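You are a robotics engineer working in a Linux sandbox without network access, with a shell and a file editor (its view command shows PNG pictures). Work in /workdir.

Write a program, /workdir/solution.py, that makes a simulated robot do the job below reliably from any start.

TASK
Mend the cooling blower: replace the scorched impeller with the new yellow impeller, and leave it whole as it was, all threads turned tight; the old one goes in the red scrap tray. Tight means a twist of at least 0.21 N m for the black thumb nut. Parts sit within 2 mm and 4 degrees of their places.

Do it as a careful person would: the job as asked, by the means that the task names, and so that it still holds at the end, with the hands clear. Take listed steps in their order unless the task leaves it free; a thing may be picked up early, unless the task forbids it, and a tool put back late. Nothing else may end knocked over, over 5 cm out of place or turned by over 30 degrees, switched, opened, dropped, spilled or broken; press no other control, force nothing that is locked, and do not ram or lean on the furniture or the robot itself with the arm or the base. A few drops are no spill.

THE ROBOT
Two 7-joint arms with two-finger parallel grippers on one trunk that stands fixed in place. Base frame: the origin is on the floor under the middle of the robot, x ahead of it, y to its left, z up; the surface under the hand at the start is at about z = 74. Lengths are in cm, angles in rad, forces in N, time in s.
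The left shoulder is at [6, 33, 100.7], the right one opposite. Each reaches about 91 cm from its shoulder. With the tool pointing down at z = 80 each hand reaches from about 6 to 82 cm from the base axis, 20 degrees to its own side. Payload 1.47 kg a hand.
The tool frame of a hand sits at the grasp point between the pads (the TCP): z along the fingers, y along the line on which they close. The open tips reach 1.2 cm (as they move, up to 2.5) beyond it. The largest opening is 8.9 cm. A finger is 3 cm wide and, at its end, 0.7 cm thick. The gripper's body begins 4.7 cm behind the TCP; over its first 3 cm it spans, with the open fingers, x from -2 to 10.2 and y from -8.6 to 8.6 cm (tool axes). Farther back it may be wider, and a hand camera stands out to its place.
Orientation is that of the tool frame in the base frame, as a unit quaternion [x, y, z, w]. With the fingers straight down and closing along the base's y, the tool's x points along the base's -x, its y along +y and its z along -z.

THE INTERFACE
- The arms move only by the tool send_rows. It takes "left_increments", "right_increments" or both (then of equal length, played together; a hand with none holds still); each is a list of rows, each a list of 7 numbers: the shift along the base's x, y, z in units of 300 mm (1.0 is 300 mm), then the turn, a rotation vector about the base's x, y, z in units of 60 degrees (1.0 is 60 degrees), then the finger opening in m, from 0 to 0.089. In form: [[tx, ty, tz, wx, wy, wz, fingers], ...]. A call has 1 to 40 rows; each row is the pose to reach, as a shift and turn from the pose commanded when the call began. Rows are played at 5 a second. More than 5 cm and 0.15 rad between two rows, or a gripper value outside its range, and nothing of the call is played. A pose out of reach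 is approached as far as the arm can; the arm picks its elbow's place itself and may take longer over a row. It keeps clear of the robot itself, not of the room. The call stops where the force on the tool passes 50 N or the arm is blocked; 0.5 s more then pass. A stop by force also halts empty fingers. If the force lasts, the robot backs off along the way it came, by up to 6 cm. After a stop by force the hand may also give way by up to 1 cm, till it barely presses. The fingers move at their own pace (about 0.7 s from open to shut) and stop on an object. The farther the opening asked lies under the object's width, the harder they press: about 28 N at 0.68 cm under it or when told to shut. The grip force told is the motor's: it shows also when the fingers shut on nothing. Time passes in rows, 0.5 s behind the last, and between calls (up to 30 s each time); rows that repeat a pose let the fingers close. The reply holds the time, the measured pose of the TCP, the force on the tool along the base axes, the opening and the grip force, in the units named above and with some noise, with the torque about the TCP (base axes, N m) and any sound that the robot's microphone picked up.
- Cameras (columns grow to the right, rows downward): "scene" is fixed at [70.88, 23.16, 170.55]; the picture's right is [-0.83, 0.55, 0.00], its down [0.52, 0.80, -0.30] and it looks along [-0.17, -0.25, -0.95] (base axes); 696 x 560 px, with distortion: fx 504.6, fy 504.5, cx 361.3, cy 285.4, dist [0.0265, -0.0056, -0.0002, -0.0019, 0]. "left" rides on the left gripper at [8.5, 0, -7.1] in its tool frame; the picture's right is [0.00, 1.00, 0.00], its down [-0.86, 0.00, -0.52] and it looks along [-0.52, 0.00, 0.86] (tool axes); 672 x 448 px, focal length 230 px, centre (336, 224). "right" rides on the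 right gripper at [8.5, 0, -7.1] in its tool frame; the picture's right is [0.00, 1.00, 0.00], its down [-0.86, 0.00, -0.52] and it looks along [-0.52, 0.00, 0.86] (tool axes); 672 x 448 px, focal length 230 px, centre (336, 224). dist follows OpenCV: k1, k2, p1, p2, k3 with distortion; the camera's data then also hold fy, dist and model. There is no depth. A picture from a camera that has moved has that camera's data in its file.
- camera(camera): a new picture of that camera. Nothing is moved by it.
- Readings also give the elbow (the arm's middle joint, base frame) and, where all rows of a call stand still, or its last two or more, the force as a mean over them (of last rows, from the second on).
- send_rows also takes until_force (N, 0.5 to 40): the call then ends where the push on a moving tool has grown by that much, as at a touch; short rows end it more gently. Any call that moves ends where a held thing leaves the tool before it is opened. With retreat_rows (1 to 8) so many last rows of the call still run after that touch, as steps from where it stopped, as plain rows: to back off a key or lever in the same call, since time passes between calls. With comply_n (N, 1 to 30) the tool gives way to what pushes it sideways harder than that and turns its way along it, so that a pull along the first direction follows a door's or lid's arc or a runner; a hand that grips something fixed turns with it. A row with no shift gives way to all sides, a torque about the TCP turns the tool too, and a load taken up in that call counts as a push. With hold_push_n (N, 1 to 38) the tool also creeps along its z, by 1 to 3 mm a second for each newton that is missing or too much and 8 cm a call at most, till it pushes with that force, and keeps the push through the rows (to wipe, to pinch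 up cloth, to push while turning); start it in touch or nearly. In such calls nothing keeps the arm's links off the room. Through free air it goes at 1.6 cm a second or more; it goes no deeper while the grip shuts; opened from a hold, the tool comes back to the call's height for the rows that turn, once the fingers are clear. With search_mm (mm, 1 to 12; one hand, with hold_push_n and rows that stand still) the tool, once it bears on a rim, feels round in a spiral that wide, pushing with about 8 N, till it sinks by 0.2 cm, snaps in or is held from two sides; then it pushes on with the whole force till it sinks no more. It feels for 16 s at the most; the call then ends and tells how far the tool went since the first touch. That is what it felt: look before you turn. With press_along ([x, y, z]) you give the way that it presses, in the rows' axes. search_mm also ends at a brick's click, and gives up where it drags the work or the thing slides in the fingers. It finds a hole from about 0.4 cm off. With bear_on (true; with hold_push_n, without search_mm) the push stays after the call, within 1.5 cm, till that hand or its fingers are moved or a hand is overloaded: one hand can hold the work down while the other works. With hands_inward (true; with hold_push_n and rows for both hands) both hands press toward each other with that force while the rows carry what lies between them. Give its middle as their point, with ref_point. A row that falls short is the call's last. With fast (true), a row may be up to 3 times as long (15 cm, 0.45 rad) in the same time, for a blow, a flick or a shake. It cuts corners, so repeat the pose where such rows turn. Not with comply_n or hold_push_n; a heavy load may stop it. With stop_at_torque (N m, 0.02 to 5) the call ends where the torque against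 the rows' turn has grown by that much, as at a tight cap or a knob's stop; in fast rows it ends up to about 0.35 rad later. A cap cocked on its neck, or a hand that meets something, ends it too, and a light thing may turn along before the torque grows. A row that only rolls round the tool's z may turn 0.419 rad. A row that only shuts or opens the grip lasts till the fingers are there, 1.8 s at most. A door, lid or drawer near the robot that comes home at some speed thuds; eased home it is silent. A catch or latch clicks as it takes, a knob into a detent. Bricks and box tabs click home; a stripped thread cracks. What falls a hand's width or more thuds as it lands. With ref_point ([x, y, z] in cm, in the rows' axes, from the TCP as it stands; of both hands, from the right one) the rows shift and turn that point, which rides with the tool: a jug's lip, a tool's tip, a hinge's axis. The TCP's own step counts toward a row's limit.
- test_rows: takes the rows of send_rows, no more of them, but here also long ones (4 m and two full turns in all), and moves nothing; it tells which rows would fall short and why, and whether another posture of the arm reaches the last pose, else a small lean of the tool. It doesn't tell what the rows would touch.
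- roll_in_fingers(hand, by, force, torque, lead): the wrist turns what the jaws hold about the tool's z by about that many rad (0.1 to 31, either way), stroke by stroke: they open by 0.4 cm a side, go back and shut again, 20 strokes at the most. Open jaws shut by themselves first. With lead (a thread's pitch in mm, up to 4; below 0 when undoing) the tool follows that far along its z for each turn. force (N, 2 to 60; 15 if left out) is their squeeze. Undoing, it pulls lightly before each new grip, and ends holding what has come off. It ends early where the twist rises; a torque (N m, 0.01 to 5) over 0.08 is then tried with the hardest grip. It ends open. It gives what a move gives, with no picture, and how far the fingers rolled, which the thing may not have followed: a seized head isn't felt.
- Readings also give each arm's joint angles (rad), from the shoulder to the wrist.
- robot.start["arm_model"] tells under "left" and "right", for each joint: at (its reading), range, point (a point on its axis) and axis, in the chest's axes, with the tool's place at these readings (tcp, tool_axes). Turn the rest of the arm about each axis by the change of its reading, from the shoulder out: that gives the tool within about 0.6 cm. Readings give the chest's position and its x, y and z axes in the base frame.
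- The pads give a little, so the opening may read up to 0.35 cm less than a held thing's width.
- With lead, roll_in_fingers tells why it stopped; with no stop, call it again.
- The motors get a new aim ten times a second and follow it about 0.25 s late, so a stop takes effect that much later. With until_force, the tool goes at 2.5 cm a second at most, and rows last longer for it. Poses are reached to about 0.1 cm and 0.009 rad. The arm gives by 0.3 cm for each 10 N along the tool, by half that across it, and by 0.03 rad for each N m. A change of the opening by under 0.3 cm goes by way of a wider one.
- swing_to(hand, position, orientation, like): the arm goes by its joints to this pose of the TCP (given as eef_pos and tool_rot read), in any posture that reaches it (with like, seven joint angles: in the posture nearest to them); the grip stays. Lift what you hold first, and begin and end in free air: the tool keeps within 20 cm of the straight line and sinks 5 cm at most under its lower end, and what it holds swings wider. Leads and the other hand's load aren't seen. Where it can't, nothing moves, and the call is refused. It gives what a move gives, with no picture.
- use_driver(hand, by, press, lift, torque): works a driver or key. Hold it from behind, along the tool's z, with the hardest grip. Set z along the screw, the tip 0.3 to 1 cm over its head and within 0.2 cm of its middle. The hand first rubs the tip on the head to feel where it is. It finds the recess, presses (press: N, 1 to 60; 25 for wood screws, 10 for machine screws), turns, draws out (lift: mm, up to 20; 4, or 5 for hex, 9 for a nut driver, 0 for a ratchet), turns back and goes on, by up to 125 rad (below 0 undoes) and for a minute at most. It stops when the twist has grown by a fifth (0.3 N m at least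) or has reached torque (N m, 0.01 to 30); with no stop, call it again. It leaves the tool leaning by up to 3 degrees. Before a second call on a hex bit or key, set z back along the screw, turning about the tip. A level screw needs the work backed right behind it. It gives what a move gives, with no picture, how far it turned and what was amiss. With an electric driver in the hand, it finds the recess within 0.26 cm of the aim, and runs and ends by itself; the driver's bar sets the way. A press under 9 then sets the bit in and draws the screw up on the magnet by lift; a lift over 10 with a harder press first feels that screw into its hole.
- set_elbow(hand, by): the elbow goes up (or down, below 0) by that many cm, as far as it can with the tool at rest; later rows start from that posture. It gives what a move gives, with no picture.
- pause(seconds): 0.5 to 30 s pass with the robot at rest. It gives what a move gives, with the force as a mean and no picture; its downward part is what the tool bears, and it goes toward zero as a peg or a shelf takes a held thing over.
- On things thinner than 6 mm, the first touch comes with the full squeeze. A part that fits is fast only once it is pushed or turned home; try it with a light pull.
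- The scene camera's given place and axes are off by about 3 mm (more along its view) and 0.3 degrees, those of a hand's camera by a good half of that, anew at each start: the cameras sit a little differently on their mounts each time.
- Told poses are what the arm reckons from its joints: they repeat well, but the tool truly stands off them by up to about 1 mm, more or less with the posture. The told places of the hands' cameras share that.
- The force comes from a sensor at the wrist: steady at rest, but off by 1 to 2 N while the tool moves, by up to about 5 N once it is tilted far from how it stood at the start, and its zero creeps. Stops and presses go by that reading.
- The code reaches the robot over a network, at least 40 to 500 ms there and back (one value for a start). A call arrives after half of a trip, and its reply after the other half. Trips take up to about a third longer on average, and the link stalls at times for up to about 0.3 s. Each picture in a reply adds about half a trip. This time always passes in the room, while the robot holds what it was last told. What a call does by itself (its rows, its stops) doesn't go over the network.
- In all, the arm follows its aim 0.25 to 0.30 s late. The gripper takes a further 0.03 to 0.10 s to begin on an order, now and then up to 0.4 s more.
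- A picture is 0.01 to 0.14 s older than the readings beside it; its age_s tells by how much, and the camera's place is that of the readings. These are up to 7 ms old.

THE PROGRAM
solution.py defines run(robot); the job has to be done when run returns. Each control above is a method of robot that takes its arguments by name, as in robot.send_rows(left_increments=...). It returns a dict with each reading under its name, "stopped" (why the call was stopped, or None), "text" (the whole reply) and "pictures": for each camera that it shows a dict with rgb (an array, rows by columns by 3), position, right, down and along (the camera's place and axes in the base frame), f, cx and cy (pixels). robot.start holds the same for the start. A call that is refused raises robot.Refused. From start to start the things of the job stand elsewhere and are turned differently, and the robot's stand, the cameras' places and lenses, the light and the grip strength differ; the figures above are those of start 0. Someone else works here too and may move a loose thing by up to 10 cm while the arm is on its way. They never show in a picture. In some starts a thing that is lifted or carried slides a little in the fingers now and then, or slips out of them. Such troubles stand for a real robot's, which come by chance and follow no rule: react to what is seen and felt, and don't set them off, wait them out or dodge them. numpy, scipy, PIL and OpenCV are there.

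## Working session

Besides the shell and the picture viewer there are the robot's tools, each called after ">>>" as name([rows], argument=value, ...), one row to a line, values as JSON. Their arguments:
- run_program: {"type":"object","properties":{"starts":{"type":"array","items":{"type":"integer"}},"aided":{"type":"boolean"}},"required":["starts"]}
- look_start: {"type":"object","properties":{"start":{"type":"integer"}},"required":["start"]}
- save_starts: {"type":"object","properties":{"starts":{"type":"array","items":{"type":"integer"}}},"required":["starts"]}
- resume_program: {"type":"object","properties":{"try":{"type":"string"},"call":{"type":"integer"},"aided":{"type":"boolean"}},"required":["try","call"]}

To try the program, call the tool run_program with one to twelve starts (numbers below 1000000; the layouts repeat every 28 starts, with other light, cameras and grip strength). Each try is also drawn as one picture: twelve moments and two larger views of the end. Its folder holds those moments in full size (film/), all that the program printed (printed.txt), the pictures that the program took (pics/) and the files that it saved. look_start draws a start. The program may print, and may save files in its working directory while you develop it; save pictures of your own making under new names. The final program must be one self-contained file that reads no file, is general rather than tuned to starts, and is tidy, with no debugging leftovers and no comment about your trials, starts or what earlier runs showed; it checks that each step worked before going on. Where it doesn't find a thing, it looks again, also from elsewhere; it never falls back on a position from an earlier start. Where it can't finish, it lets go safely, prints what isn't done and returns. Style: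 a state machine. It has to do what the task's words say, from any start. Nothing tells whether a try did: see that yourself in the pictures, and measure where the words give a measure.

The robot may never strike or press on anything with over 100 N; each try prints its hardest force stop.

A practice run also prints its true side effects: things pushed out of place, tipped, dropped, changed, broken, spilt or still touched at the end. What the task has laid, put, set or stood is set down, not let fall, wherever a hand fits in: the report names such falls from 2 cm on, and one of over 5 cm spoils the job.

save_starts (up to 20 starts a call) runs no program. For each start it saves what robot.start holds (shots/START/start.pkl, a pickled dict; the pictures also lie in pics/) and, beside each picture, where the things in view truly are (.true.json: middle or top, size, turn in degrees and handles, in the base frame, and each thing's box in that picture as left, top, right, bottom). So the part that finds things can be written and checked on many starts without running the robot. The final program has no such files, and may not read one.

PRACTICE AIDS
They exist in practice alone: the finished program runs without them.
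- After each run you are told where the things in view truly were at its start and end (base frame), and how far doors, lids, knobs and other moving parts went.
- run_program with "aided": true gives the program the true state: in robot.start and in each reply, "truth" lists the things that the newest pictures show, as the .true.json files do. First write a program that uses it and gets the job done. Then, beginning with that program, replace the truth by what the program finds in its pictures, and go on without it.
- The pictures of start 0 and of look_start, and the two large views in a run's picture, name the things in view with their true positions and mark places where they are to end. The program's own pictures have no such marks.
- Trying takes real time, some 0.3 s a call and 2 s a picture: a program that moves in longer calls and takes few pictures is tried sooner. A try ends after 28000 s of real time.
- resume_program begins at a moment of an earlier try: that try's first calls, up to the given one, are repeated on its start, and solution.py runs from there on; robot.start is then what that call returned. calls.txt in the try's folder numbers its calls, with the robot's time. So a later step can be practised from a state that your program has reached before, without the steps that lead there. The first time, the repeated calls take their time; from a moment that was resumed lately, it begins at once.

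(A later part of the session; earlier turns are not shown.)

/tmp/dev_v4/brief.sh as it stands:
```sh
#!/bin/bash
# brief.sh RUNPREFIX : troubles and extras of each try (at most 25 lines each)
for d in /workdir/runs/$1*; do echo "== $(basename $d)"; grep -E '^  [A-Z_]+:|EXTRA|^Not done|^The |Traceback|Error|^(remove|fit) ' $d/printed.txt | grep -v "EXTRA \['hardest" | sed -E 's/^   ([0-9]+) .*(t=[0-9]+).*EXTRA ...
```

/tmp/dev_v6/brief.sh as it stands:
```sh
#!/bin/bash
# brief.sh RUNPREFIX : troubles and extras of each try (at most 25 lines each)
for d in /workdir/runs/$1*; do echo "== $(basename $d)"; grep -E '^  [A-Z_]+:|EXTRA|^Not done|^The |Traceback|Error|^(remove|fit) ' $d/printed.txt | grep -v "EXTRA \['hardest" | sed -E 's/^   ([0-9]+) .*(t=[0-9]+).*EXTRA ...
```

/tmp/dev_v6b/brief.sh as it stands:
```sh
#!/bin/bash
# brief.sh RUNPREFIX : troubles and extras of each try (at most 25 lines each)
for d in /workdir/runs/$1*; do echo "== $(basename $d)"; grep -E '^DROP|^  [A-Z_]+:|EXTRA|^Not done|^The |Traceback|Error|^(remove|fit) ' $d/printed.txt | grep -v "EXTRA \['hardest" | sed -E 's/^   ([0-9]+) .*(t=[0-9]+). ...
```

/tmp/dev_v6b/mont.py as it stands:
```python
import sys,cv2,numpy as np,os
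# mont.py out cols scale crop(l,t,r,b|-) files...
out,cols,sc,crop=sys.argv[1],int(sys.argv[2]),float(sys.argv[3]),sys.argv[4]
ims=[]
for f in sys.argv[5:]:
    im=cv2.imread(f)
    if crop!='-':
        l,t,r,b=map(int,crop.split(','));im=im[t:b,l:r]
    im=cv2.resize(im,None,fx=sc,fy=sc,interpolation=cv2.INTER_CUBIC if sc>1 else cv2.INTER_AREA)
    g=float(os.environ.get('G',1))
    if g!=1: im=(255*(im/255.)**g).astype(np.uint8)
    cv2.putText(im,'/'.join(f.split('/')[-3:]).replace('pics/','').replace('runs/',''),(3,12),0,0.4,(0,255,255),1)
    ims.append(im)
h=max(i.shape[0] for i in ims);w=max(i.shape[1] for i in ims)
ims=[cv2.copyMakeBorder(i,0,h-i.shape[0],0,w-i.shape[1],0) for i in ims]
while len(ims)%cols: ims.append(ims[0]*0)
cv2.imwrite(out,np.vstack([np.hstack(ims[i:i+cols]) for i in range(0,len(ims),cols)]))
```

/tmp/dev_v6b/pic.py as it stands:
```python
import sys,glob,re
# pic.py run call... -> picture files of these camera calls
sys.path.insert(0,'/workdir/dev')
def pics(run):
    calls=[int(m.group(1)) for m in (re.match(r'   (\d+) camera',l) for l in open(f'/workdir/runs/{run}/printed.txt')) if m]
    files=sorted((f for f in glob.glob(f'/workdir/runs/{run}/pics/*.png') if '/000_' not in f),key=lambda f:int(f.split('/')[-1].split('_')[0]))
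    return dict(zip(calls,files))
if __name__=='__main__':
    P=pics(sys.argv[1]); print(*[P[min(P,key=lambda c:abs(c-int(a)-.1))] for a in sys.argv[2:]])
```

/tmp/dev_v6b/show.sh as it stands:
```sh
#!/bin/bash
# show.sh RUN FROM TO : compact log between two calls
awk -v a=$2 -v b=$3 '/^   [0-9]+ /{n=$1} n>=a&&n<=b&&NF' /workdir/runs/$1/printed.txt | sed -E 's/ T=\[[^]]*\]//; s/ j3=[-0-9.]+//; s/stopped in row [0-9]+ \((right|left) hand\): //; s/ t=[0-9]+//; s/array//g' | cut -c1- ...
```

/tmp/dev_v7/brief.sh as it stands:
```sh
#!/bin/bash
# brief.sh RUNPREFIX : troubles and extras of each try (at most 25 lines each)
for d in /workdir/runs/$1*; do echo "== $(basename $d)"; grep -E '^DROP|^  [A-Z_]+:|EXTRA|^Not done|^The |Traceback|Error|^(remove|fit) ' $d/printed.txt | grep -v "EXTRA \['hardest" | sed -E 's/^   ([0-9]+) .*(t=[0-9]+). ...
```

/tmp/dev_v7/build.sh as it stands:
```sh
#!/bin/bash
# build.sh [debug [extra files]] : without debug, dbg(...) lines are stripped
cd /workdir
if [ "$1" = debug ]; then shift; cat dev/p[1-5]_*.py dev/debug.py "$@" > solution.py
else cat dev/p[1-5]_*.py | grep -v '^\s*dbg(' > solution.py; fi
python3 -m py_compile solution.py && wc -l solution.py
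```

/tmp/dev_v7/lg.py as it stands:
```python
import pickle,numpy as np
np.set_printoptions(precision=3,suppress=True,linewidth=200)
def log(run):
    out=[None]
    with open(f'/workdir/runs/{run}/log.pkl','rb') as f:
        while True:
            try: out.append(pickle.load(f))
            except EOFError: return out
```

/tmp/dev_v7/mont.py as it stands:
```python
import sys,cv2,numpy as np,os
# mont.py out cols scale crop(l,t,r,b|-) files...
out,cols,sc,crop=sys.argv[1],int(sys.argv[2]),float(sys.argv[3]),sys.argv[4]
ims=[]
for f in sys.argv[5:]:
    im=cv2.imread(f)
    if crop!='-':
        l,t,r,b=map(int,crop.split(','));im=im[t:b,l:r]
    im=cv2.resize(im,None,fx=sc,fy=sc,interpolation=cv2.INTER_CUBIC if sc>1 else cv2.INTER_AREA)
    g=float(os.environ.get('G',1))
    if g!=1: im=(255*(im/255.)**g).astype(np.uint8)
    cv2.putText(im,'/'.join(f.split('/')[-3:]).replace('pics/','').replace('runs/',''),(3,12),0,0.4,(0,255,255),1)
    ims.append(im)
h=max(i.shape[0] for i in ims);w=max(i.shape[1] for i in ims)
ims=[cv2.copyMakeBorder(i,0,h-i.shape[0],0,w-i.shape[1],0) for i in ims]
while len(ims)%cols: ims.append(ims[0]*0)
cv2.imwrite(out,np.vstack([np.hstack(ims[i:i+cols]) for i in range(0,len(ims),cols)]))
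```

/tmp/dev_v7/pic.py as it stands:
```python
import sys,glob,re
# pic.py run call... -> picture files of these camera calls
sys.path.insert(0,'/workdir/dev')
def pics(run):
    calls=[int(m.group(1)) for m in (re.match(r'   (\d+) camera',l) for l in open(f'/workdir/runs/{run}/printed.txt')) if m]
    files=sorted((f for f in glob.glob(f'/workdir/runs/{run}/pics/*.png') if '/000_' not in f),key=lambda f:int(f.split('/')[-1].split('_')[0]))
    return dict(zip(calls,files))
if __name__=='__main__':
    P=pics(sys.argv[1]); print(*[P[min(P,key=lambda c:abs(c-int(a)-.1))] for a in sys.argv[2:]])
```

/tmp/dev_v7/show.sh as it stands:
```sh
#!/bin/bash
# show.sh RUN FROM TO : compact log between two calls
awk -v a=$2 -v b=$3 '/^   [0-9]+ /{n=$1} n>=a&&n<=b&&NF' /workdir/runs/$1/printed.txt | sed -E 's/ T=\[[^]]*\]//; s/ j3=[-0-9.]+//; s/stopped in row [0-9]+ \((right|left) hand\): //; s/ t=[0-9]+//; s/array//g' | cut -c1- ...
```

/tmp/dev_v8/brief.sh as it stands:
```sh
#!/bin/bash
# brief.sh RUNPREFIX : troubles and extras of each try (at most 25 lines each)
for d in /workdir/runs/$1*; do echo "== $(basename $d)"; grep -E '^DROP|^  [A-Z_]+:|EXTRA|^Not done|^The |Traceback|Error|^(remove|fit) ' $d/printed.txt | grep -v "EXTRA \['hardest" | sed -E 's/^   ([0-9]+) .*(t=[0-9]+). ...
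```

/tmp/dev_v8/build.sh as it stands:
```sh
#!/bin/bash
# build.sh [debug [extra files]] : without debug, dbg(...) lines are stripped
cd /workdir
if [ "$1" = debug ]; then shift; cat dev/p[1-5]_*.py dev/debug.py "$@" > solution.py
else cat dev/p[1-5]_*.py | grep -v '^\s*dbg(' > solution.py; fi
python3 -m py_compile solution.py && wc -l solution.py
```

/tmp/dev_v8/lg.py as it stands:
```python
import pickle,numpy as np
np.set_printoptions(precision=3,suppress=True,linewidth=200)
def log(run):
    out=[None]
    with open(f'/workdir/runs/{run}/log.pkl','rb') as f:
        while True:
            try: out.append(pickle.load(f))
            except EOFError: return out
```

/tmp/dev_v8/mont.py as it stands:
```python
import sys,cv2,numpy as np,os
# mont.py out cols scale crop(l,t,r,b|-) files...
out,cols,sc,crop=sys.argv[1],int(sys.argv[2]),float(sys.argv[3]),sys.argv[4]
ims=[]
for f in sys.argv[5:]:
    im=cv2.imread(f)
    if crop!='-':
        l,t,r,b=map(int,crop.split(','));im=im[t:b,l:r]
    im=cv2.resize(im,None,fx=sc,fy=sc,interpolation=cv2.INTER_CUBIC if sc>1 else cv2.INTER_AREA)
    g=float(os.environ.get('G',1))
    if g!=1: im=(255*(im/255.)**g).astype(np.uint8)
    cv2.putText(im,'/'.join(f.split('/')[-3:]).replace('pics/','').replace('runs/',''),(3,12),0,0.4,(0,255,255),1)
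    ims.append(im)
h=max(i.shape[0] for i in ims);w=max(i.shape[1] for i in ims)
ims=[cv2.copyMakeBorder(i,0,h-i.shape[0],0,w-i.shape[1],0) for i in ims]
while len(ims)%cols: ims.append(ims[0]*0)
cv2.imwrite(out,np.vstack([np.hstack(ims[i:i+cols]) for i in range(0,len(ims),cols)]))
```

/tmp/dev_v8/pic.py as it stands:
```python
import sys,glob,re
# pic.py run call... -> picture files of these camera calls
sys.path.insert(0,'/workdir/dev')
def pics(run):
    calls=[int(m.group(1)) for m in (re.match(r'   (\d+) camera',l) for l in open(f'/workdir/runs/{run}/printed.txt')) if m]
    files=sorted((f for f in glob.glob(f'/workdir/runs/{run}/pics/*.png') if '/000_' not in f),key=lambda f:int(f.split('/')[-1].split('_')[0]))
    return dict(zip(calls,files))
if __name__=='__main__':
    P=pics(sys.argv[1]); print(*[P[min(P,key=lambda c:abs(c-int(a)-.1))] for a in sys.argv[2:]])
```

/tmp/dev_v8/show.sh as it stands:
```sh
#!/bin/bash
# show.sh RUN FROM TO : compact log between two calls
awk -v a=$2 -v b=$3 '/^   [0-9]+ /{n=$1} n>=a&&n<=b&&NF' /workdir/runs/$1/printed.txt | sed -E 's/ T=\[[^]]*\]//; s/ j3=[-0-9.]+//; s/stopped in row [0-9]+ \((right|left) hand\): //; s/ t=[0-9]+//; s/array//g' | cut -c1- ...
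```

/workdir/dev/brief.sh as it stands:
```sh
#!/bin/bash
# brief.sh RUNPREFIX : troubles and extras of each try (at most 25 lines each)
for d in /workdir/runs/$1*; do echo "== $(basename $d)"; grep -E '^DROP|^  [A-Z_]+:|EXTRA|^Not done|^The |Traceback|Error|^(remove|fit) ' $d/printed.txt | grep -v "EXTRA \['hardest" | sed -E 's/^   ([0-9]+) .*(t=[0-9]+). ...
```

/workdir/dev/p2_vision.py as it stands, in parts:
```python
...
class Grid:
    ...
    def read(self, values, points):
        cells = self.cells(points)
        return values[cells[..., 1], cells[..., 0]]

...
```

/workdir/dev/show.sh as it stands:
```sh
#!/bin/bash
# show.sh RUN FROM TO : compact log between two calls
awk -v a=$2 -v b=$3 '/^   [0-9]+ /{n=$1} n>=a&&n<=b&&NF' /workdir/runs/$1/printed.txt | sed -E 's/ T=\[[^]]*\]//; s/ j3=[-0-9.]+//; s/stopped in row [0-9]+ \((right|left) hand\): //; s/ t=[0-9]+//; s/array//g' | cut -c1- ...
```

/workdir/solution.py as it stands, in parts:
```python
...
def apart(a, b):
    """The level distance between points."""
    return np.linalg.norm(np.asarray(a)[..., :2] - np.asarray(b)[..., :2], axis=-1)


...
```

>>> run_program(starts=[214,224,225,226,227,228,229,230,231,232,233,234], aided=true)

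```text
start 214: the program ran to its end; ended at 1213 s after 649 calls; force stops 0; side effects: none; picture: runs/030_start214/film.png
truly, at the start (base frame, cm): yellow impeller middle [77.0, -0.7, 75.6], turned -5.0 degrees; blower cover middle [61.5, -8.1, 82.9], turned 180.0 degrees; black thumb nut middle [61.5, -8.0, 82.9], turned 180.0 degrees; black thumb nut middle [68.3, -8.0, 82.5], turned 180.0 degrees; black thumb nut middle [54.7, -8.0, 82.5], turned 180.0 degrees; scorched impeller middle [61.5, -8.0, 80.6], turned 180.0 degrees; scrap tray top [43.8, -6.5, 74.4], turned 180.0 degrees; leaflet middle [63.6, -35.0, 87.3], turned -167.0 degrees; red scrap tray middle [43.8, -6.5, 75.8], turned 180.0 degrees
truly, at the end (base frame, cm): yellow impeller middle [61.5, -8.0, 80.6], turned -15.0 degrees; blower cover middle [61.5, -8.0, 82.9], turned 180.0 degrees; black thumb nut middle [61.5, -8.0, 82.9], turned -49.0 degrees; black thumb nut middle [68.3, -8.0, 82.5], turned 10.0 degrees; black thumb nut middle [54.7, -8.0, 82.5], turned 95.0 degrees; scorched impeller middle [43.7, -6.4, 76.0], turned -170.0 degrees; scrap tray top [43.8, -6.5, 74.4], turned 180.0 degrees; leaflet middle [63.6, -35.0, 87.3], turned -167.0 degrees; red scrap tray middle [43.8, -6.5, 75.8], turned 180.0 degrees

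start 224: the program ran to its end; ended at 1188 s after 594 calls; force stops 0; side effects: none; picture: runs/030_start224/film.png
truly, at the start (base frame, cm): yellow impeller middle [76.4, 5.2, 75.6], turned 87.0 degrees; blower cover middle [61.5, -3.1, 82.9], turned 180.0 degrees; black thumb nut middle [61.5, -3.0, 82.9], turned 180.0 degrees; black thumb nut middle [68.3, -3.0, 82.5], turned 180.0 degrees; black thumb nut middle [54.7, -3.0, 82.5], turned 180.0 degrees; scorched impeller middle [61.5, -3.0, 80.6], turned 180.0 degrees; scrap tray top [43.8, -1.5, 74.4], turned 180.0 degrees; red scrap tray middle [43.8, -1.5, 75.8], turned 180.0 degrees; leaflet middle [64.5, -29.5, 87.3], turned -173.0 degrees
truly, at the end (base frame, cm): yellow impeller middle [61.5, -3.0, 80.6], turned 87.0 degrees; blower cover middle [61.5, -3.0, 82.9], turned 180.0 degrees; black thumb nut middle [61.5, -3.0, 82.9], turned -61.0 degrees; black thumb nut middle [68.3, -3.0, 82.5], turned 11.0 degrees; black thumb nut middle [54.7, -3.0, 82.5], turned 30.0 degrees; scorched impeller middle [43.9, -1.3, 76.0], turned -170.0 degrees; scrap tray top [43.8, -1.5, 74.4], turned 180.0 degrees; leaflet middle [64.5, -29.5, 87.3], turned -173.0 degrees; red scrap tray middle [43.8, -1.5, 75.8], turned 180.0 degrees

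start 225: the program ran to its end; ended at 1200 s after 685 calls; force stops 0; side effects: none; picture: runs/030_start225/film.png
truly, at the start (base frame, cm): yellow impeller middle [75.1, 5.2, 75.6], turned -158.0 degrees; blower cover middle [61.5, -3.1, 82.9], turned 180.0 degrees; black thumb nut middle [61.5, -3.0, 82.9], turned 180.0 degrees; black thumb nut middle [68.3, -3.0, 82.5], turned 180.0 degrees; black thumb nut middle [54.7, -3.0, 82.5], turned 180.0 degrees; scorched impeller middle [61.5, -3.0, 80.6], turned 180.0 degrees; scrap tray top [43.8, -1.5, 74.4], turned 180.0 degrees; red scrap tray middle [43.8, -1.5, 75.8], turned 180.0 degrees; leaflet middle [65.6, -24.9, 87.3], turned 179.0 degrees
truly, at the end (base frame, cm): yellow impeller middle [61.5, -3.0, 80.6], turned -158.0 degrees; blower cover middle [61.6, -3.0, 82.9], turned 180.0 degrees; black thumb nut middle [61.5, -3.0, 82.9], turned 33.0 degrees; black thumb nut middle [68.3, -3.0, 82.5], turned 30.0 degrees; black thumb nut middle [54.7, -3.0, 82.5], turned 31.0 degrees; scorched impeller middle [43.8, -1.4, 76.0], turned -169.0 degrees; scrap tray top [43.8, -1.5, 74.4], turned 180.0 degrees; leaflet middle [65.6, -24.9, 87.3], turned 179.0 degrees; red scrap tray middle [43.8, -1.5, 75.8], turned 180.0 degrees

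start 226: the program ran to its end; ended at 1370 s after 735 calls; force stops 0; side effects: none; picture: runs/030_start226/film.png
truly, at the start (base frame, cm): yellow impeller middle [79.1, -10.9, 75.6], turned -137.0 degrees; blower cover middle [66.5, -13.1, 82.9], turned 180.0 degrees; black thumb nut middle [66.5, -13.0, 82.9], turned 180.0 degrees; black thumb nut middle [73.3, -13.0, 82.5], turned 180.0 degrees; black thumb nut middle [59.7, -13.0, 82.5], turned 180.0 degrees; scorched impeller middle [66.5, -13.0, 80.6], turned 180.0 degrees; scrap tray top [48.8, -11.5, 74.4], turned 180.0 degrees; red scrap tray middle [48.8, -11.5, 75.8], turned 180.0 degrees
truly, at the end (base frame, cm): yellow impeller middle [66.5, -13.0, 80.6], turned -136.0 degrees; blower cover middle [66.5, -13.0, 82.9], turned 180.0 degrees; black thumb nut middle [66.5, -13.0, 82.9], turned 29.0 degrees; black thumb nut middle [73.3, -13.0, 82.5], turned 133.0 degrees; black thumb nut middle [59.7, -13.0, 82.5], turned 90.0 degrees; scorched impeller middle [49.0, -11.3, 76.0], turned -171.0 degrees; scrap tray top [48.8, -11.5, 74.4], turned 180.0 degrees; red scrap tray middle [48.8, -11.5, 75.8], turned 180.0 degrees; leaflet middle [63.2, -39.6, 87.3], turned -168.0 degrees

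start 227: the program ran to its end; ended at 1471 s after 720 calls; force stops 0; side effects: none; picture: runs/030_start227/film.png
truly, at the start (base frame, cm): yellow impeller middle [74.0, -6.3, 75.6], turned 34.0 degrees; blower cover middle [61.5, -3.1, 82.9], turned 180.0 degrees; black thumb nut middle [61.5, -3.0, 82.9], turned 180.0 degrees; black thumb nut middle [68.3, -3.0, 82.5], turned 180.0 degrees; black thumb nut middle [54.7, -3.0, 82.5], turned 180.0 degrees; scorched impeller middle [61.5, -3.0, 80.6], turned 180.0 degrees; scrap tray top [43.8, -1.5, 74.4], turned 180.0 degrees; red scrap tray middle [43.8, -1.5, 75.8], turned 180.0 degrees; leaflet middle [63.2, -33.8, 87.3], turned -170.0 degrees
truly, at the end (base frame, cm): yellow impeller middle [61.5, -3.0, 80.6], turned 41.0 degrees; blower cover middle [61.5, -3.1, 82.9], turned 179.0 degrees; black thumb nut middle [61.5, -3.0, 82.9], turned -7.0 degrees; black thumb nut middle [68.3, -3.0, 82.5], turned 10.0 degrees; black thumb nut middle [54.7, -3.0, 82.5], turned 38.0 degrees; scorched impeller middle [43.7, -1.2, 76.0], turned -169.0 degrees; scrap tray top [43.8, -1.5, 74.4], turned 180.0 degrees; leaflet middle [63.2, -33.8, 87.3], turned -170.0 degrees; red scrap tray middle [43.8, -1.5, 75.8], turned 180.0 degrees

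start 228: the program ran to its end; ended at 1550 s after 734 calls; force stops 0; side effects: none; picture: runs/030_start228/film.png
truly, at the start (base frame, cm): yellow impeller middle [74.8, -1.9, 75.6], turned 171.0 degrees; blower cover middle [56.5, -3.1, 82.9], turned 180.0 degrees; black thumb nut middle [56.5, -3.0, 82.9], turned 180.0 degrees; black thumb nut middle [63.3, -3.0, 82.5], turned 180.0 degrees; black thumb nut middle [49.7, -3.0, 82.5], turned 180.0 degrees; scorched impeller middle [56.5, -3.0, 80.6], turned 180.0 degrees; scrap tray top [38.8, -1.5, 74.4], turned 180.0 degrees; leaflet middle [63.7, -30.5, 87.3], turned 178.0 degrees; red scrap tray middle [38.8, -1.5, 75.8], turned 180.0 degrees
truly, at the end (base frame, cm): yellow impeller middle [56.5, -3.0, 80.6], turned 177.0 degrees; blower cover middle [56.5, -3.0, 82.9], turned 180.0 degrees; black thumb nut middle [56.5, -3.0, 82.9], turned 40.0 degrees; black thumb nut middle [63.3, -3.0, 82.5], turned 19.0 degrees; black thumb nut middle [49.7, -3.0, 82.5], turned 44.0 degrees; scorched impeller middle [38.6, -1.4, 76.0], turned -167.0 degrees; scrap tray top [38.8, -1.5, 74.4], turned 180.0 degrees; leaflet middle [63.7, -30.5, 87.3], turned 178.0 degrees; red scrap tray middle [38.8, -1.5, 75.8], turned 180.0 degrees

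start 229: the program ran to its end; ended at 1101 s after 615 calls; force stops 0; side effects: none; picture: runs/030_start229/film.png
truly, at the start (base frame, cm): yellow impeller middle [58.4, -1.0, 75.6], turned -9.0 degrees; blower cover middle [61.5, -13.0, 82.9], turned 180.0 degrees; black thumb nut middle [61.5, -13.0, 82.9], turned -180.0 degrees; black thumb nut middle [68.3, -13.0, 82.5], turned -180.0 degrees; black thumb nut middle [54.7, -13.0, 82.5], turned -180.0 degrees; scorched impeller middle [61.5, -13.0, 80.6], turned -180.0 degrees; scrap tray top [43.8, -11.5, 74.4], turned 180.0 degrees; red scrap tray middle [43.8, -11.5, 75.8], turned 180.0 degrees; leaflet middle [60.1, -41.6, 87.3], turned -176.0 degrees
truly, at the end (base frame, cm): yellow impeller middle [61.5, -13.0, 80.6], turned -20.0 degrees; blower cover middle [61.6, -13.0, 82.9], turned 180.0 degrees; black thumb nut middle [61.5, -13.0, 82.9], turned -4.0 degrees; black thumb nut middle [68.3, -13.0, 82.5], turned 29.0 degrees; black thumb nut middle [54.7, -13.0, 82.5], turned 42.0 degrees; scorched impeller middle [43.9, -11.4, 76.0], turned -171.0 degrees; scrap tray top [43.8, -11.5, 74.4], turned -180.0 degrees; red scrap tray middle [43.8, -11.5, 75.8], turned -180.0 degrees; leaflet middle [60.1, -41.6, 87.3], turned -176.0 degrees

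start 230: the program ran to its end; ended at 1170 s after 618 calls; force stops 0; side effects: none; picture: runs/030_start230/film.png
truly, at the start (base frame, cm): yellow impeller middle [77.6, -2.5, 75.6], turned -164.0 degrees; blower cover middle [61.5, -3.1, 82.9], turned 180.0 degrees; black thumb nut middle [61.5, -3.0, 82.9], turned 180.0 degrees; black thumb nut middle [68.3, -3.0, 82.5], turned 180.0 degrees; black thumb nut middle [54.7, -3.0, 82.5], turned 180.0 degrees; scorched impeller middle [61.5, -3.0, 80.6], turned 180.0 degrees; scrap tray top [43.8, -1.5, 74.4], turned 180.0 degrees; leaflet middle [65.0, -27.8, 87.3], turned 177.0 degrees; red scrap tray middle [43.8, -1.5, 75.8], turned 180.0 degrees
truly, at the end (base frame, cm): yellow impeller middle [61.5, -3.0, 80.6], turned -159.0 degrees; blower cover middle [61.5, -3.0, 82.9], turned -180.0 degrees; black thumb nut middle [61.5, -3.0, 82.9], turned -53.0 degrees; black thumb nut middle [68.3, -3.0, 82.5], turned -4.0 degrees; black thumb nut middle [54.7, -3.0, 82.5], turned 30.0 degrees; scorched impeller middle [43.6, -1.3, 76.0], turned -169.0 degrees; scrap tray top [43.8, -1.5, 74.4], turned 180.0 degrees; leaflet middle [65.0, -27.8, 87.3], turned 177.0 degrees; red scrap tray middle [43.8, -1.5, 75.8], turned 180.0 degrees

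start 231: the program ran to its end; ended at 1089 s after 603 calls; force stops 0; side effects: none; picture: runs/030_start231/film.png
truly, at the start (base frame, cm): yellow impeller middle [75.8, -13.8, 75.6], turned -84.0 degrees; blower cover middle [56.5, -8.1, 82.9], turned 180.0 degrees; black thumb nut middle [56.5, -8.0, 82.9], turned 180.0 degrees; black thumb nut middle [63.3, -8.0, 82.5], turned 180.0 degrees; black thumb nut middle [49.7, -8.0, 82.5], turned 180.0 degrees; scorched impeller middle [56.5, -8.0, 80.6], turned 180.0 degrees; scrap tray top [38.8, -6.5, 74.4], turned 180.0 degrees; leaflet middle [50.6, -36.8, 87.3], turned -171.0 degrees; red scrap tray middle [38.8, -6.5, 75.8], turned 180.0 degrees
truly, at the end (base frame, cm): yellow impeller middle [56.5, -8.0, 80.6], turned -73.0 degrees; blower cover middle [56.6, -8.0, 82.9], turned 180.0 degrees; black thumb nut middle [56.5, -8.0, 82.9], turned 42.0 degrees; black thumb nut middle [63.3, -8.0, 82.5], turned 16.0 degrees; black thumb nut middle [49.7, -8.0, 82.5], turned 58.0 degrees; scorched impeller middle [39.1, -6.3, 76.0], turned -168.0 degrees; scrap tray top [38.8, -6.5, 74.4], turned 180.0 degrees; leaflet middle [50.6, -36.8, 87.3], turned -171.0 degrees; red scrap tray middle [38.8, -6.5, 75.8], turned 180.0 degrees

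start 232: the program ran to its end; ended at 1037 s after 602 calls; force stops 0; side effects: none; picture: runs/030_start232/film.png
truly, at the start (base frame, cm): yellow impeller middle [78.5, -13.5, 75.6], turned -176.0 degrees; blower cover middle [61.5, -8.1, 82.9], turned 180.0 degrees; black thumb nut middle [61.5, -8.0, 82.9], turned 180.0 degrees; black thumb nut middle [68.3, -8.0, 82.5], turned 180.0 degrees; black thumb nut middle [54.7, -8.0, 82.5], turned 180.0 degrees; scorched impeller middle [61.5, -8.0, 80.6], turned 180.0 degrees; scrap tray top [46.5, -11.4, 74.4], turned 0.0 degrees; leaflet middle [55.4, -30.9, 87.3], turned 177.0 degrees; red scrap tray middle [46.5, -11.4, 75.8], turned 0.0 degrees
truly, at the end (base frame, cm): yellow impeller middle [61.5, -8.0, 80.6], turned -167.0 degrees; blower cover middle [61.5, -8.1, 82.9], turned 180.0 degrees; black thumb nut middle [61.5, -8.0, 82.9], turned 35.0 degrees; black thumb nut middle [68.3, -8.0, 82.5], turned -5.0 degrees; black thumb nut middle [54.7, -8.0, 82.5], turned 42.0 degrees; scorched impeller middle [46.6, -11.2, 76.0], turned -176.0 degrees; scrap tray top [46.5, -11.4, 74.4], turned 0.0 degrees; leaflet middle [55.4, -30.9, 87.3], turned 177.0 degrees; red scrap tray middle [46.5, -11.4, 75.8], turned 0.0 degrees

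start 233: the program ran to its end; ended at 1193 s after 623 calls; force stops 0; side effects: none; picture: runs/030_start233/film.png
truly, at the start (base frame, cm): yellow impeller middle [77.5, -3.5, 75.6], turned -12.0 degrees; blower cover middle [61.5, -3.1, 82.9], turned 180.0 degrees; black thumb nut middle [61.5, -3.0, 82.9], turned 180.0 degrees; black thumb nut middle [68.3, -3.0, 82.5], turned 180.0 degrees; black thumb nut middle [54.7, -3.0, 82.5], turned 180.0 degrees; scrap tray top [43.8, -1.5, 74.4], turned 180.0 degrees; red scrap tray middle [43.8, -1.5, 75.8], turned 180.0 degrees; leaflet middle [65.1, -26.1, 87.3], turned -179.0 degrees
truly, at the end (base frame, cm): yellow impeller middle [61.5, -3.0, 80.6], turned -6.0 degrees; blower cover middle [61.4, -3.0, 82.9], turned 180.0 degrees; black thumb nut middle [61.5, -3.0, 82.9], turned 28.0 degrees; black thumb nut middle [68.3, -3.0, 82.5], turned 8.0 degrees; black thumb nut middle [54.7, -3.0, 82.5], turned 28.0 degrees; scorched impeller middle [43.9, -1.4, 76.0], turned -169.0 degrees; scrap tray top [43.8, -1.5, 74.4], turned 180.0 degrees; leaflet middle [65.1, -26.1, 87.3], turned -179.0 degrees; red scrap tray middle [43.8, -1.5, 75.8], turned 180.0 degrees

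start 234: the program ran to its end; ended at 1265 s after 639 calls; force stops 0; side effects: none; picture: runs/030_start234/film.png
truly, at the start (base frame, cm): yellow impeller middle [82.2, 7.2, 75.6], turned 15.0 degrees; blower cover middle [61.5, -3.0, 82.9], turned 180.0 degrees; black thumb nut middle [61.5, -3.0, 82.9], turned -180.0 degrees; black thumb nut middle [68.3, -3.0, 82.5], turned -180.0 degrees; black thumb nut middle [54.7, -3.0, 82.5], turned -180.0 degrees; scorched impeller middle [61.5, -3.0, 80.6], turned -180.0 degrees; scrap tray top [43.8, -1.5, 74.4], turned 180.0 degrees; leaflet middle [57.9, -25.4, 87.3], turned -173.0 degrees; red scrap tray middle [43.8, -1.5, 75.8], turned 180.0 degrees
truly, at the end (base frame, cm): yellow impeller middle [61.5, -3.0, 80.6], turned 12.0 degrees; blower cover middle [61.5, -3.1, 82.9], turned 180.0 degrees; black thumb nut middle [61.5, -3.0, 82.9], turned 104.0 degrees; black thumb nut middle [68.3, -3.0, 82.5], turned 27.0 degrees; black thumb nut middle [54.7, -3.0, 82.5], turned 26.0 degrees; scorched impeller middle [43.9, -1.4, 76.0], turned -169.0 degrees; scrap tray top [43.8, -1.5, 74.4], turned 180.0 degrees; leaflet middle [57.9, -25.4, 87.3], turned -173.0 degrees; red scrap tray middle [43.8, -1.5, 75.8], turned 180.0 degrees
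```

```bash
cd /workdir; dev/brief.sh 030; grep -h 'tight at' runs/030*/printed.txt | sort | uniq -c
```

```text
== 030_start214
 [fit the yellow impeller]
  LOCATE: the fingers missed the yellow impeller
  343 t=690 ['the right tool went since the first touch: [-0.1, -0.04, -0.01]']
The blower is mended.
== 030_start224
The blower is mended.
== 030_start225
 [fit the cover]
      2   SET_ASIDE: the cover has slid in the fingers
  LOCATE: the cover is no longer where it was seen
  SET_ASIDE: the cover has slid in the fingers
The blower is mended.
== 030_start226
 [fit the shaft nut]
  LOCATE: the shaft nut is no longer where it was seen
The blower is mended.
== 030_start227
 [fit the shaft nut]
  FIT: it slipped out of the fingers
      3   LOCATE: the shaft nut had fallen over
 [fit the cover]
  SET_ASIDE: the cover has slid in the fingers
The blower is mended.
== 030_start228
 [fit the cover]
  LOCATE: the cover is no longer where it was seen
  SET_ASIDE: the cover has slid in the fingers
 [fit the near cover nut]
  LOCATE: the tray is empty
The blower is mended.
== 030_start229
The blower is mended.
== 030_start230
The blower is mended.
== 030_start231
The blower is mended.
== 030_start232
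The blower is mended.
== 030_start233
The blower is mended.
== 030_start234
The blower is mended.
      5   tight at 0.28 N m
     31   tight at 0.35 N m
```

```bash
cd /workdir && grep -E '# load|truth blower cover|^  [A-Z_]+:|# held' runs/030_start225/printed.txt | cut -c1-100 | tail -32; n=$(grep -B3 'tray is empty' runs/030_start228/printed.txt | grep -oE '^   [0-9]+' | tail -1); echo $n; dev/show.sh 030_start228 $((n-6)) 800 | grep -vE '^   [0-9]+ [rl] ' | cut -c1-130
```

```text
      truth blower cover (61.5, -3.1, 82.9) 180.0 0
      truth blower cover (56.7, 11.4, 75.5) 180.0 0
   # held True [-0.015 -0.011  0.017]
   # load yellow impeller [ 0.01  -0.014  0.005]
   # held True [-0.052 -0.006 -0.08 ]
   # load shaft nut [ 0.002 -0.004 -0.   ]
   # held True [ 0.041  0.003 -0.002]
      truth blower cover (61.5, -3.1, 88.8) 175.0 1
   # load cover None
  SET_ASIDE: the cover has slid in the fingers
      truth blower cover (56.7, 10.6, 75.5) 176.0 0
   # held True [-0.036 -0.009  0.008]
      truth blower cover (61.6, -3.0, 88.8) 179.0 0
   # load cover None
  SET_ASIDE: the cover has slid in the fingers
      truth blower cover (56.7, 10.6, 75.5) 175.0 0
      truth blower cover (60.6, 9.6, 75.5) 175.0 0
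  LOCATE: the cover is no longer where it was seen
   # held True [0.041 0.04  0.018]
      truth blower cover (61.5, -3.0, 87.0) 178.0 12
   # load cover None
  SET_ASIDE: the cover has slid in the fingers
      truth blower cover (56.7, 11.0, 75.5) 175.0 0
   # load cover None
   # held True [ 0.081 -0.004 -0.032]
      truth blower cover (61.6, -3.1, 88.9) 180.0 0
   # load cover [ 0.012 -0.002  0.   ]
      truth blower cover (61.6, -3.0, 82.9) 180.0 0
   # held True [-0.01  -0.017 -0.09 ]
   # load far cover nut [-0.003 -0.001 -0.   ]
   # held True [-0.135  0.021 -0.071]
   # load near cover nut [ 0.002 -0.    -0.   ]
700
   697 camera right
      truth black thumb nut (49.7, -3.0, 82.5) 44.0 0
   699 camera right
   700 camera scene
  LOCATE: the tray is empty
   702 camera right
   704 camera right
   # ranged scorched impeller (([38.624, -1.279, 74.03 ]), 0.0) [38.674 -1.132 74.464]
   # upset (([38.774, -0.879, 74.43 ]), None)
   707 camera right
   # pick right 0.0 44.289 True [38.674 -1.132 77.664] [38.686 -1.148 77.664] 0.0 127.783
   712 camera right
      truth scorched impeller (38.7, -1.2, 76.0) -167.0 0
   # held False [-0.027 -0.01   0.   ]
   718 camera right
      truth scorched impeller (38.6, -1.5, 81.5) -167.0 0
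   724 camera right
      truth scorched impeller (38.6, -1.4, 76.0) -167.0 0
   726 camera right
   727 camera scene
   729 camera right
   731 camera right
   732 camera scene
The blower is mended.
```

```bash
cd /workdir && C=$(grep -B3 '# load cover' runs/030_start225/printed.txt | grep camera | awk '{print $1}'); echo $C; python3 dev/mont.py /tmp/m.png 3 0.9 - $(python3 dev/pic.py 030_start225 $(echo $C | cut -d' ' -f1,2,5)) $(python3 dev/pic.py 030_start228 697 699 726)
```

```text
404 425 462 466 484
```

View /tmp/m.png

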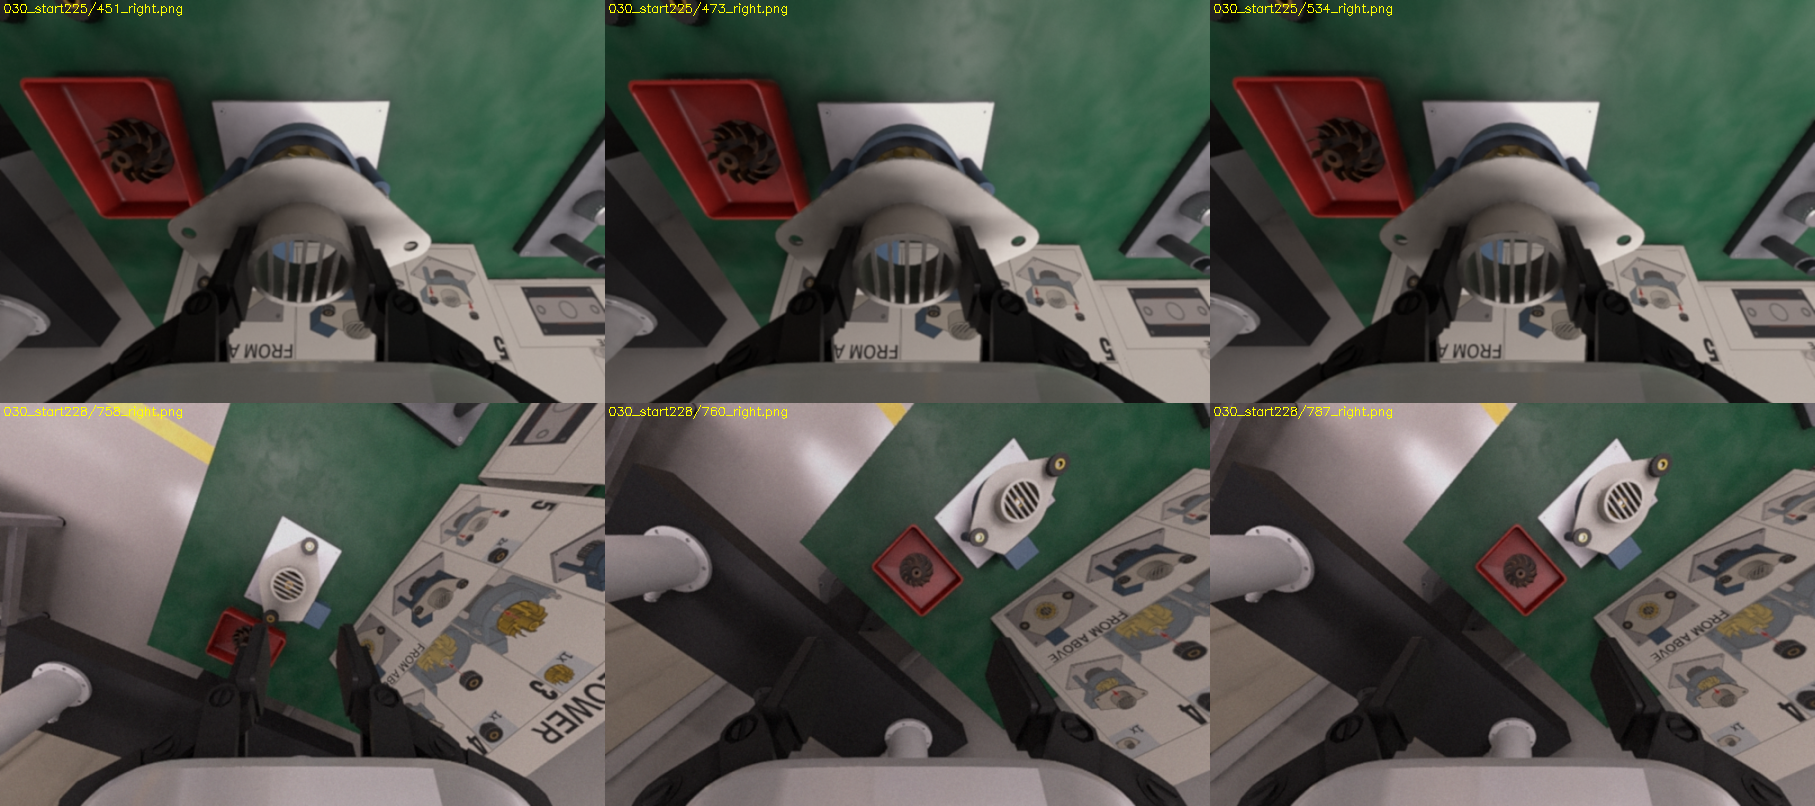

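```bash
cd /workdir && dev/build.sh; cat > /tmp/u9.py <<'E'
# collect held-part pictures
import sys,glob,pickle,os,re; sys.path.insert(0,'/workdir/dev'); sys.path.insert(0,'/workdir')
from solution import *
from pic import pics
from lg import log
out=[]
for d in sorted(glob.glob('runs/01[24]_*')+glob.glob('runs/02[0126]_*')+glob.glob('runs/03*')):
    run=d.split('/')[1]
    if not os.path.exists(d+'/log.pkl'): continue
    P=pics(run); L=log(run); cam=None; mount=np.zeros(6); part=None
    for l in open(d+'/printed.txt'):
        m=re.match(r'   (\d+) camera',l)
        if m: cam=int(m.group(1))
        if l.startswith(('fit ','remove ')): part=l.split('the ')[1].strip()
        if l.startswith('   # measure'): mount=np.array(re.findall(r'\[([^\]]*)\]',l)[2].split(),float)
        if l.startswith(('   # load','   # held','   # pick')):
            nm={'cover':'blower cover'}.get(part,'black thumb nut' if 'nut' in part else part)
            side='left' if 'left' in P[cam] else 'right'
            tcp=np.array(L[cam][2][side+'_eef_pos'])
            T=[t for t in L[cam][2]['truth'] if t['name']==nm]
            if not T: continue
            t=min(T,key=lambda t:np.linalg.norm(t['centre']-tcp))
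            out.append(dict(run=run,call=cam,stage=l.split()[1],name=nm,f=P[cam],mount=mount*(side=='right'),c=np.array(t['centre']),tilt=t['tilt'],yaw=t['yaw'],tcp=tcp,line=l.strip()))
pickle.dump(out,open('/tmp/held.pkl','wb'))
from collections import Counter
print(Counter((o['name'],o['stage']) for o in out))
for o in out:
    if o['tilt']<3 and apart(o['c'],o['tcp'])<2.5 and ('None' in o['line'] or 'held False' in o['line']) and o['run'][:3] not in('021','022','026'): print(o['run'],o['call'],o['stage'],o['name'],(o['c']-o['tcp']).round(1),o['tilt'])
E
python3 /tmp/u9.py
```

```text
1679 solution.pyTraceback (most recent call last):
  File "/tmp/u9.py", line 19, in <module>
    tcp=np.array(L[cam][2][side+'_eef_pos'])
                 ~~~~~~~~~^^^^^^^^^^^^^^^^^
KeyError: 'left_eef_pos'
```

```bash
cd /workdir && python3 - <<'E'
s=open('/tmp/u9.py').read()
s=s.replace("tcp=np.array(L[cam][2][side+'_eef_pos'])","tcp=np.array(next(L[k][2][side+'_eef_pos'] for k in range(cam,0,-1) if side+'_eef_pos' in L[k][2]))")
open('/tmp/u9.py','w').write(s)
E
python3 /tmp/u9.py
```

```text
Counter({('black thumb nut', 'pick'): 283, ('black thumb nut', 'held'): 253, ('black thumb nut', 'load'): 184, ('blower cover', 'pick'): 153, ('yellow impeller', 'pick'): 107, ('blower cover', 'held'): 96, ('yellow impeller', 'held'): 85, ('blower cover', 'load'): 76, ('yellow impeller', 'load'): 72, ('scorched impeller', 'pick'): 27, ('scorched impeller', 'held'): 23, ('scorched impeller', 'load'): 1})
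014_start28 420 load blower cover [ 0.  -0.3 -2.6] 0
014_start55 237 load blower cover [ 0.  -0.2 -2.3] 0
014_start8 454 load blower cover [-0.  -0.2 -1.6] 2
030_start214 176 load blower cover [ 0.  -0.1 -2.2] 0
030_start225 404 load blower cover [ 0.1 -0.2 -1.4] 1
030_start225 425 load blower cover [ 0.1 -0.1 -1.4] 0
030_start225 466 load blower cover [ 0.2 -0.4 -3.2] 0
030_start228 436 load blower cover [-0.1 -0.2 -1.9] 0
```

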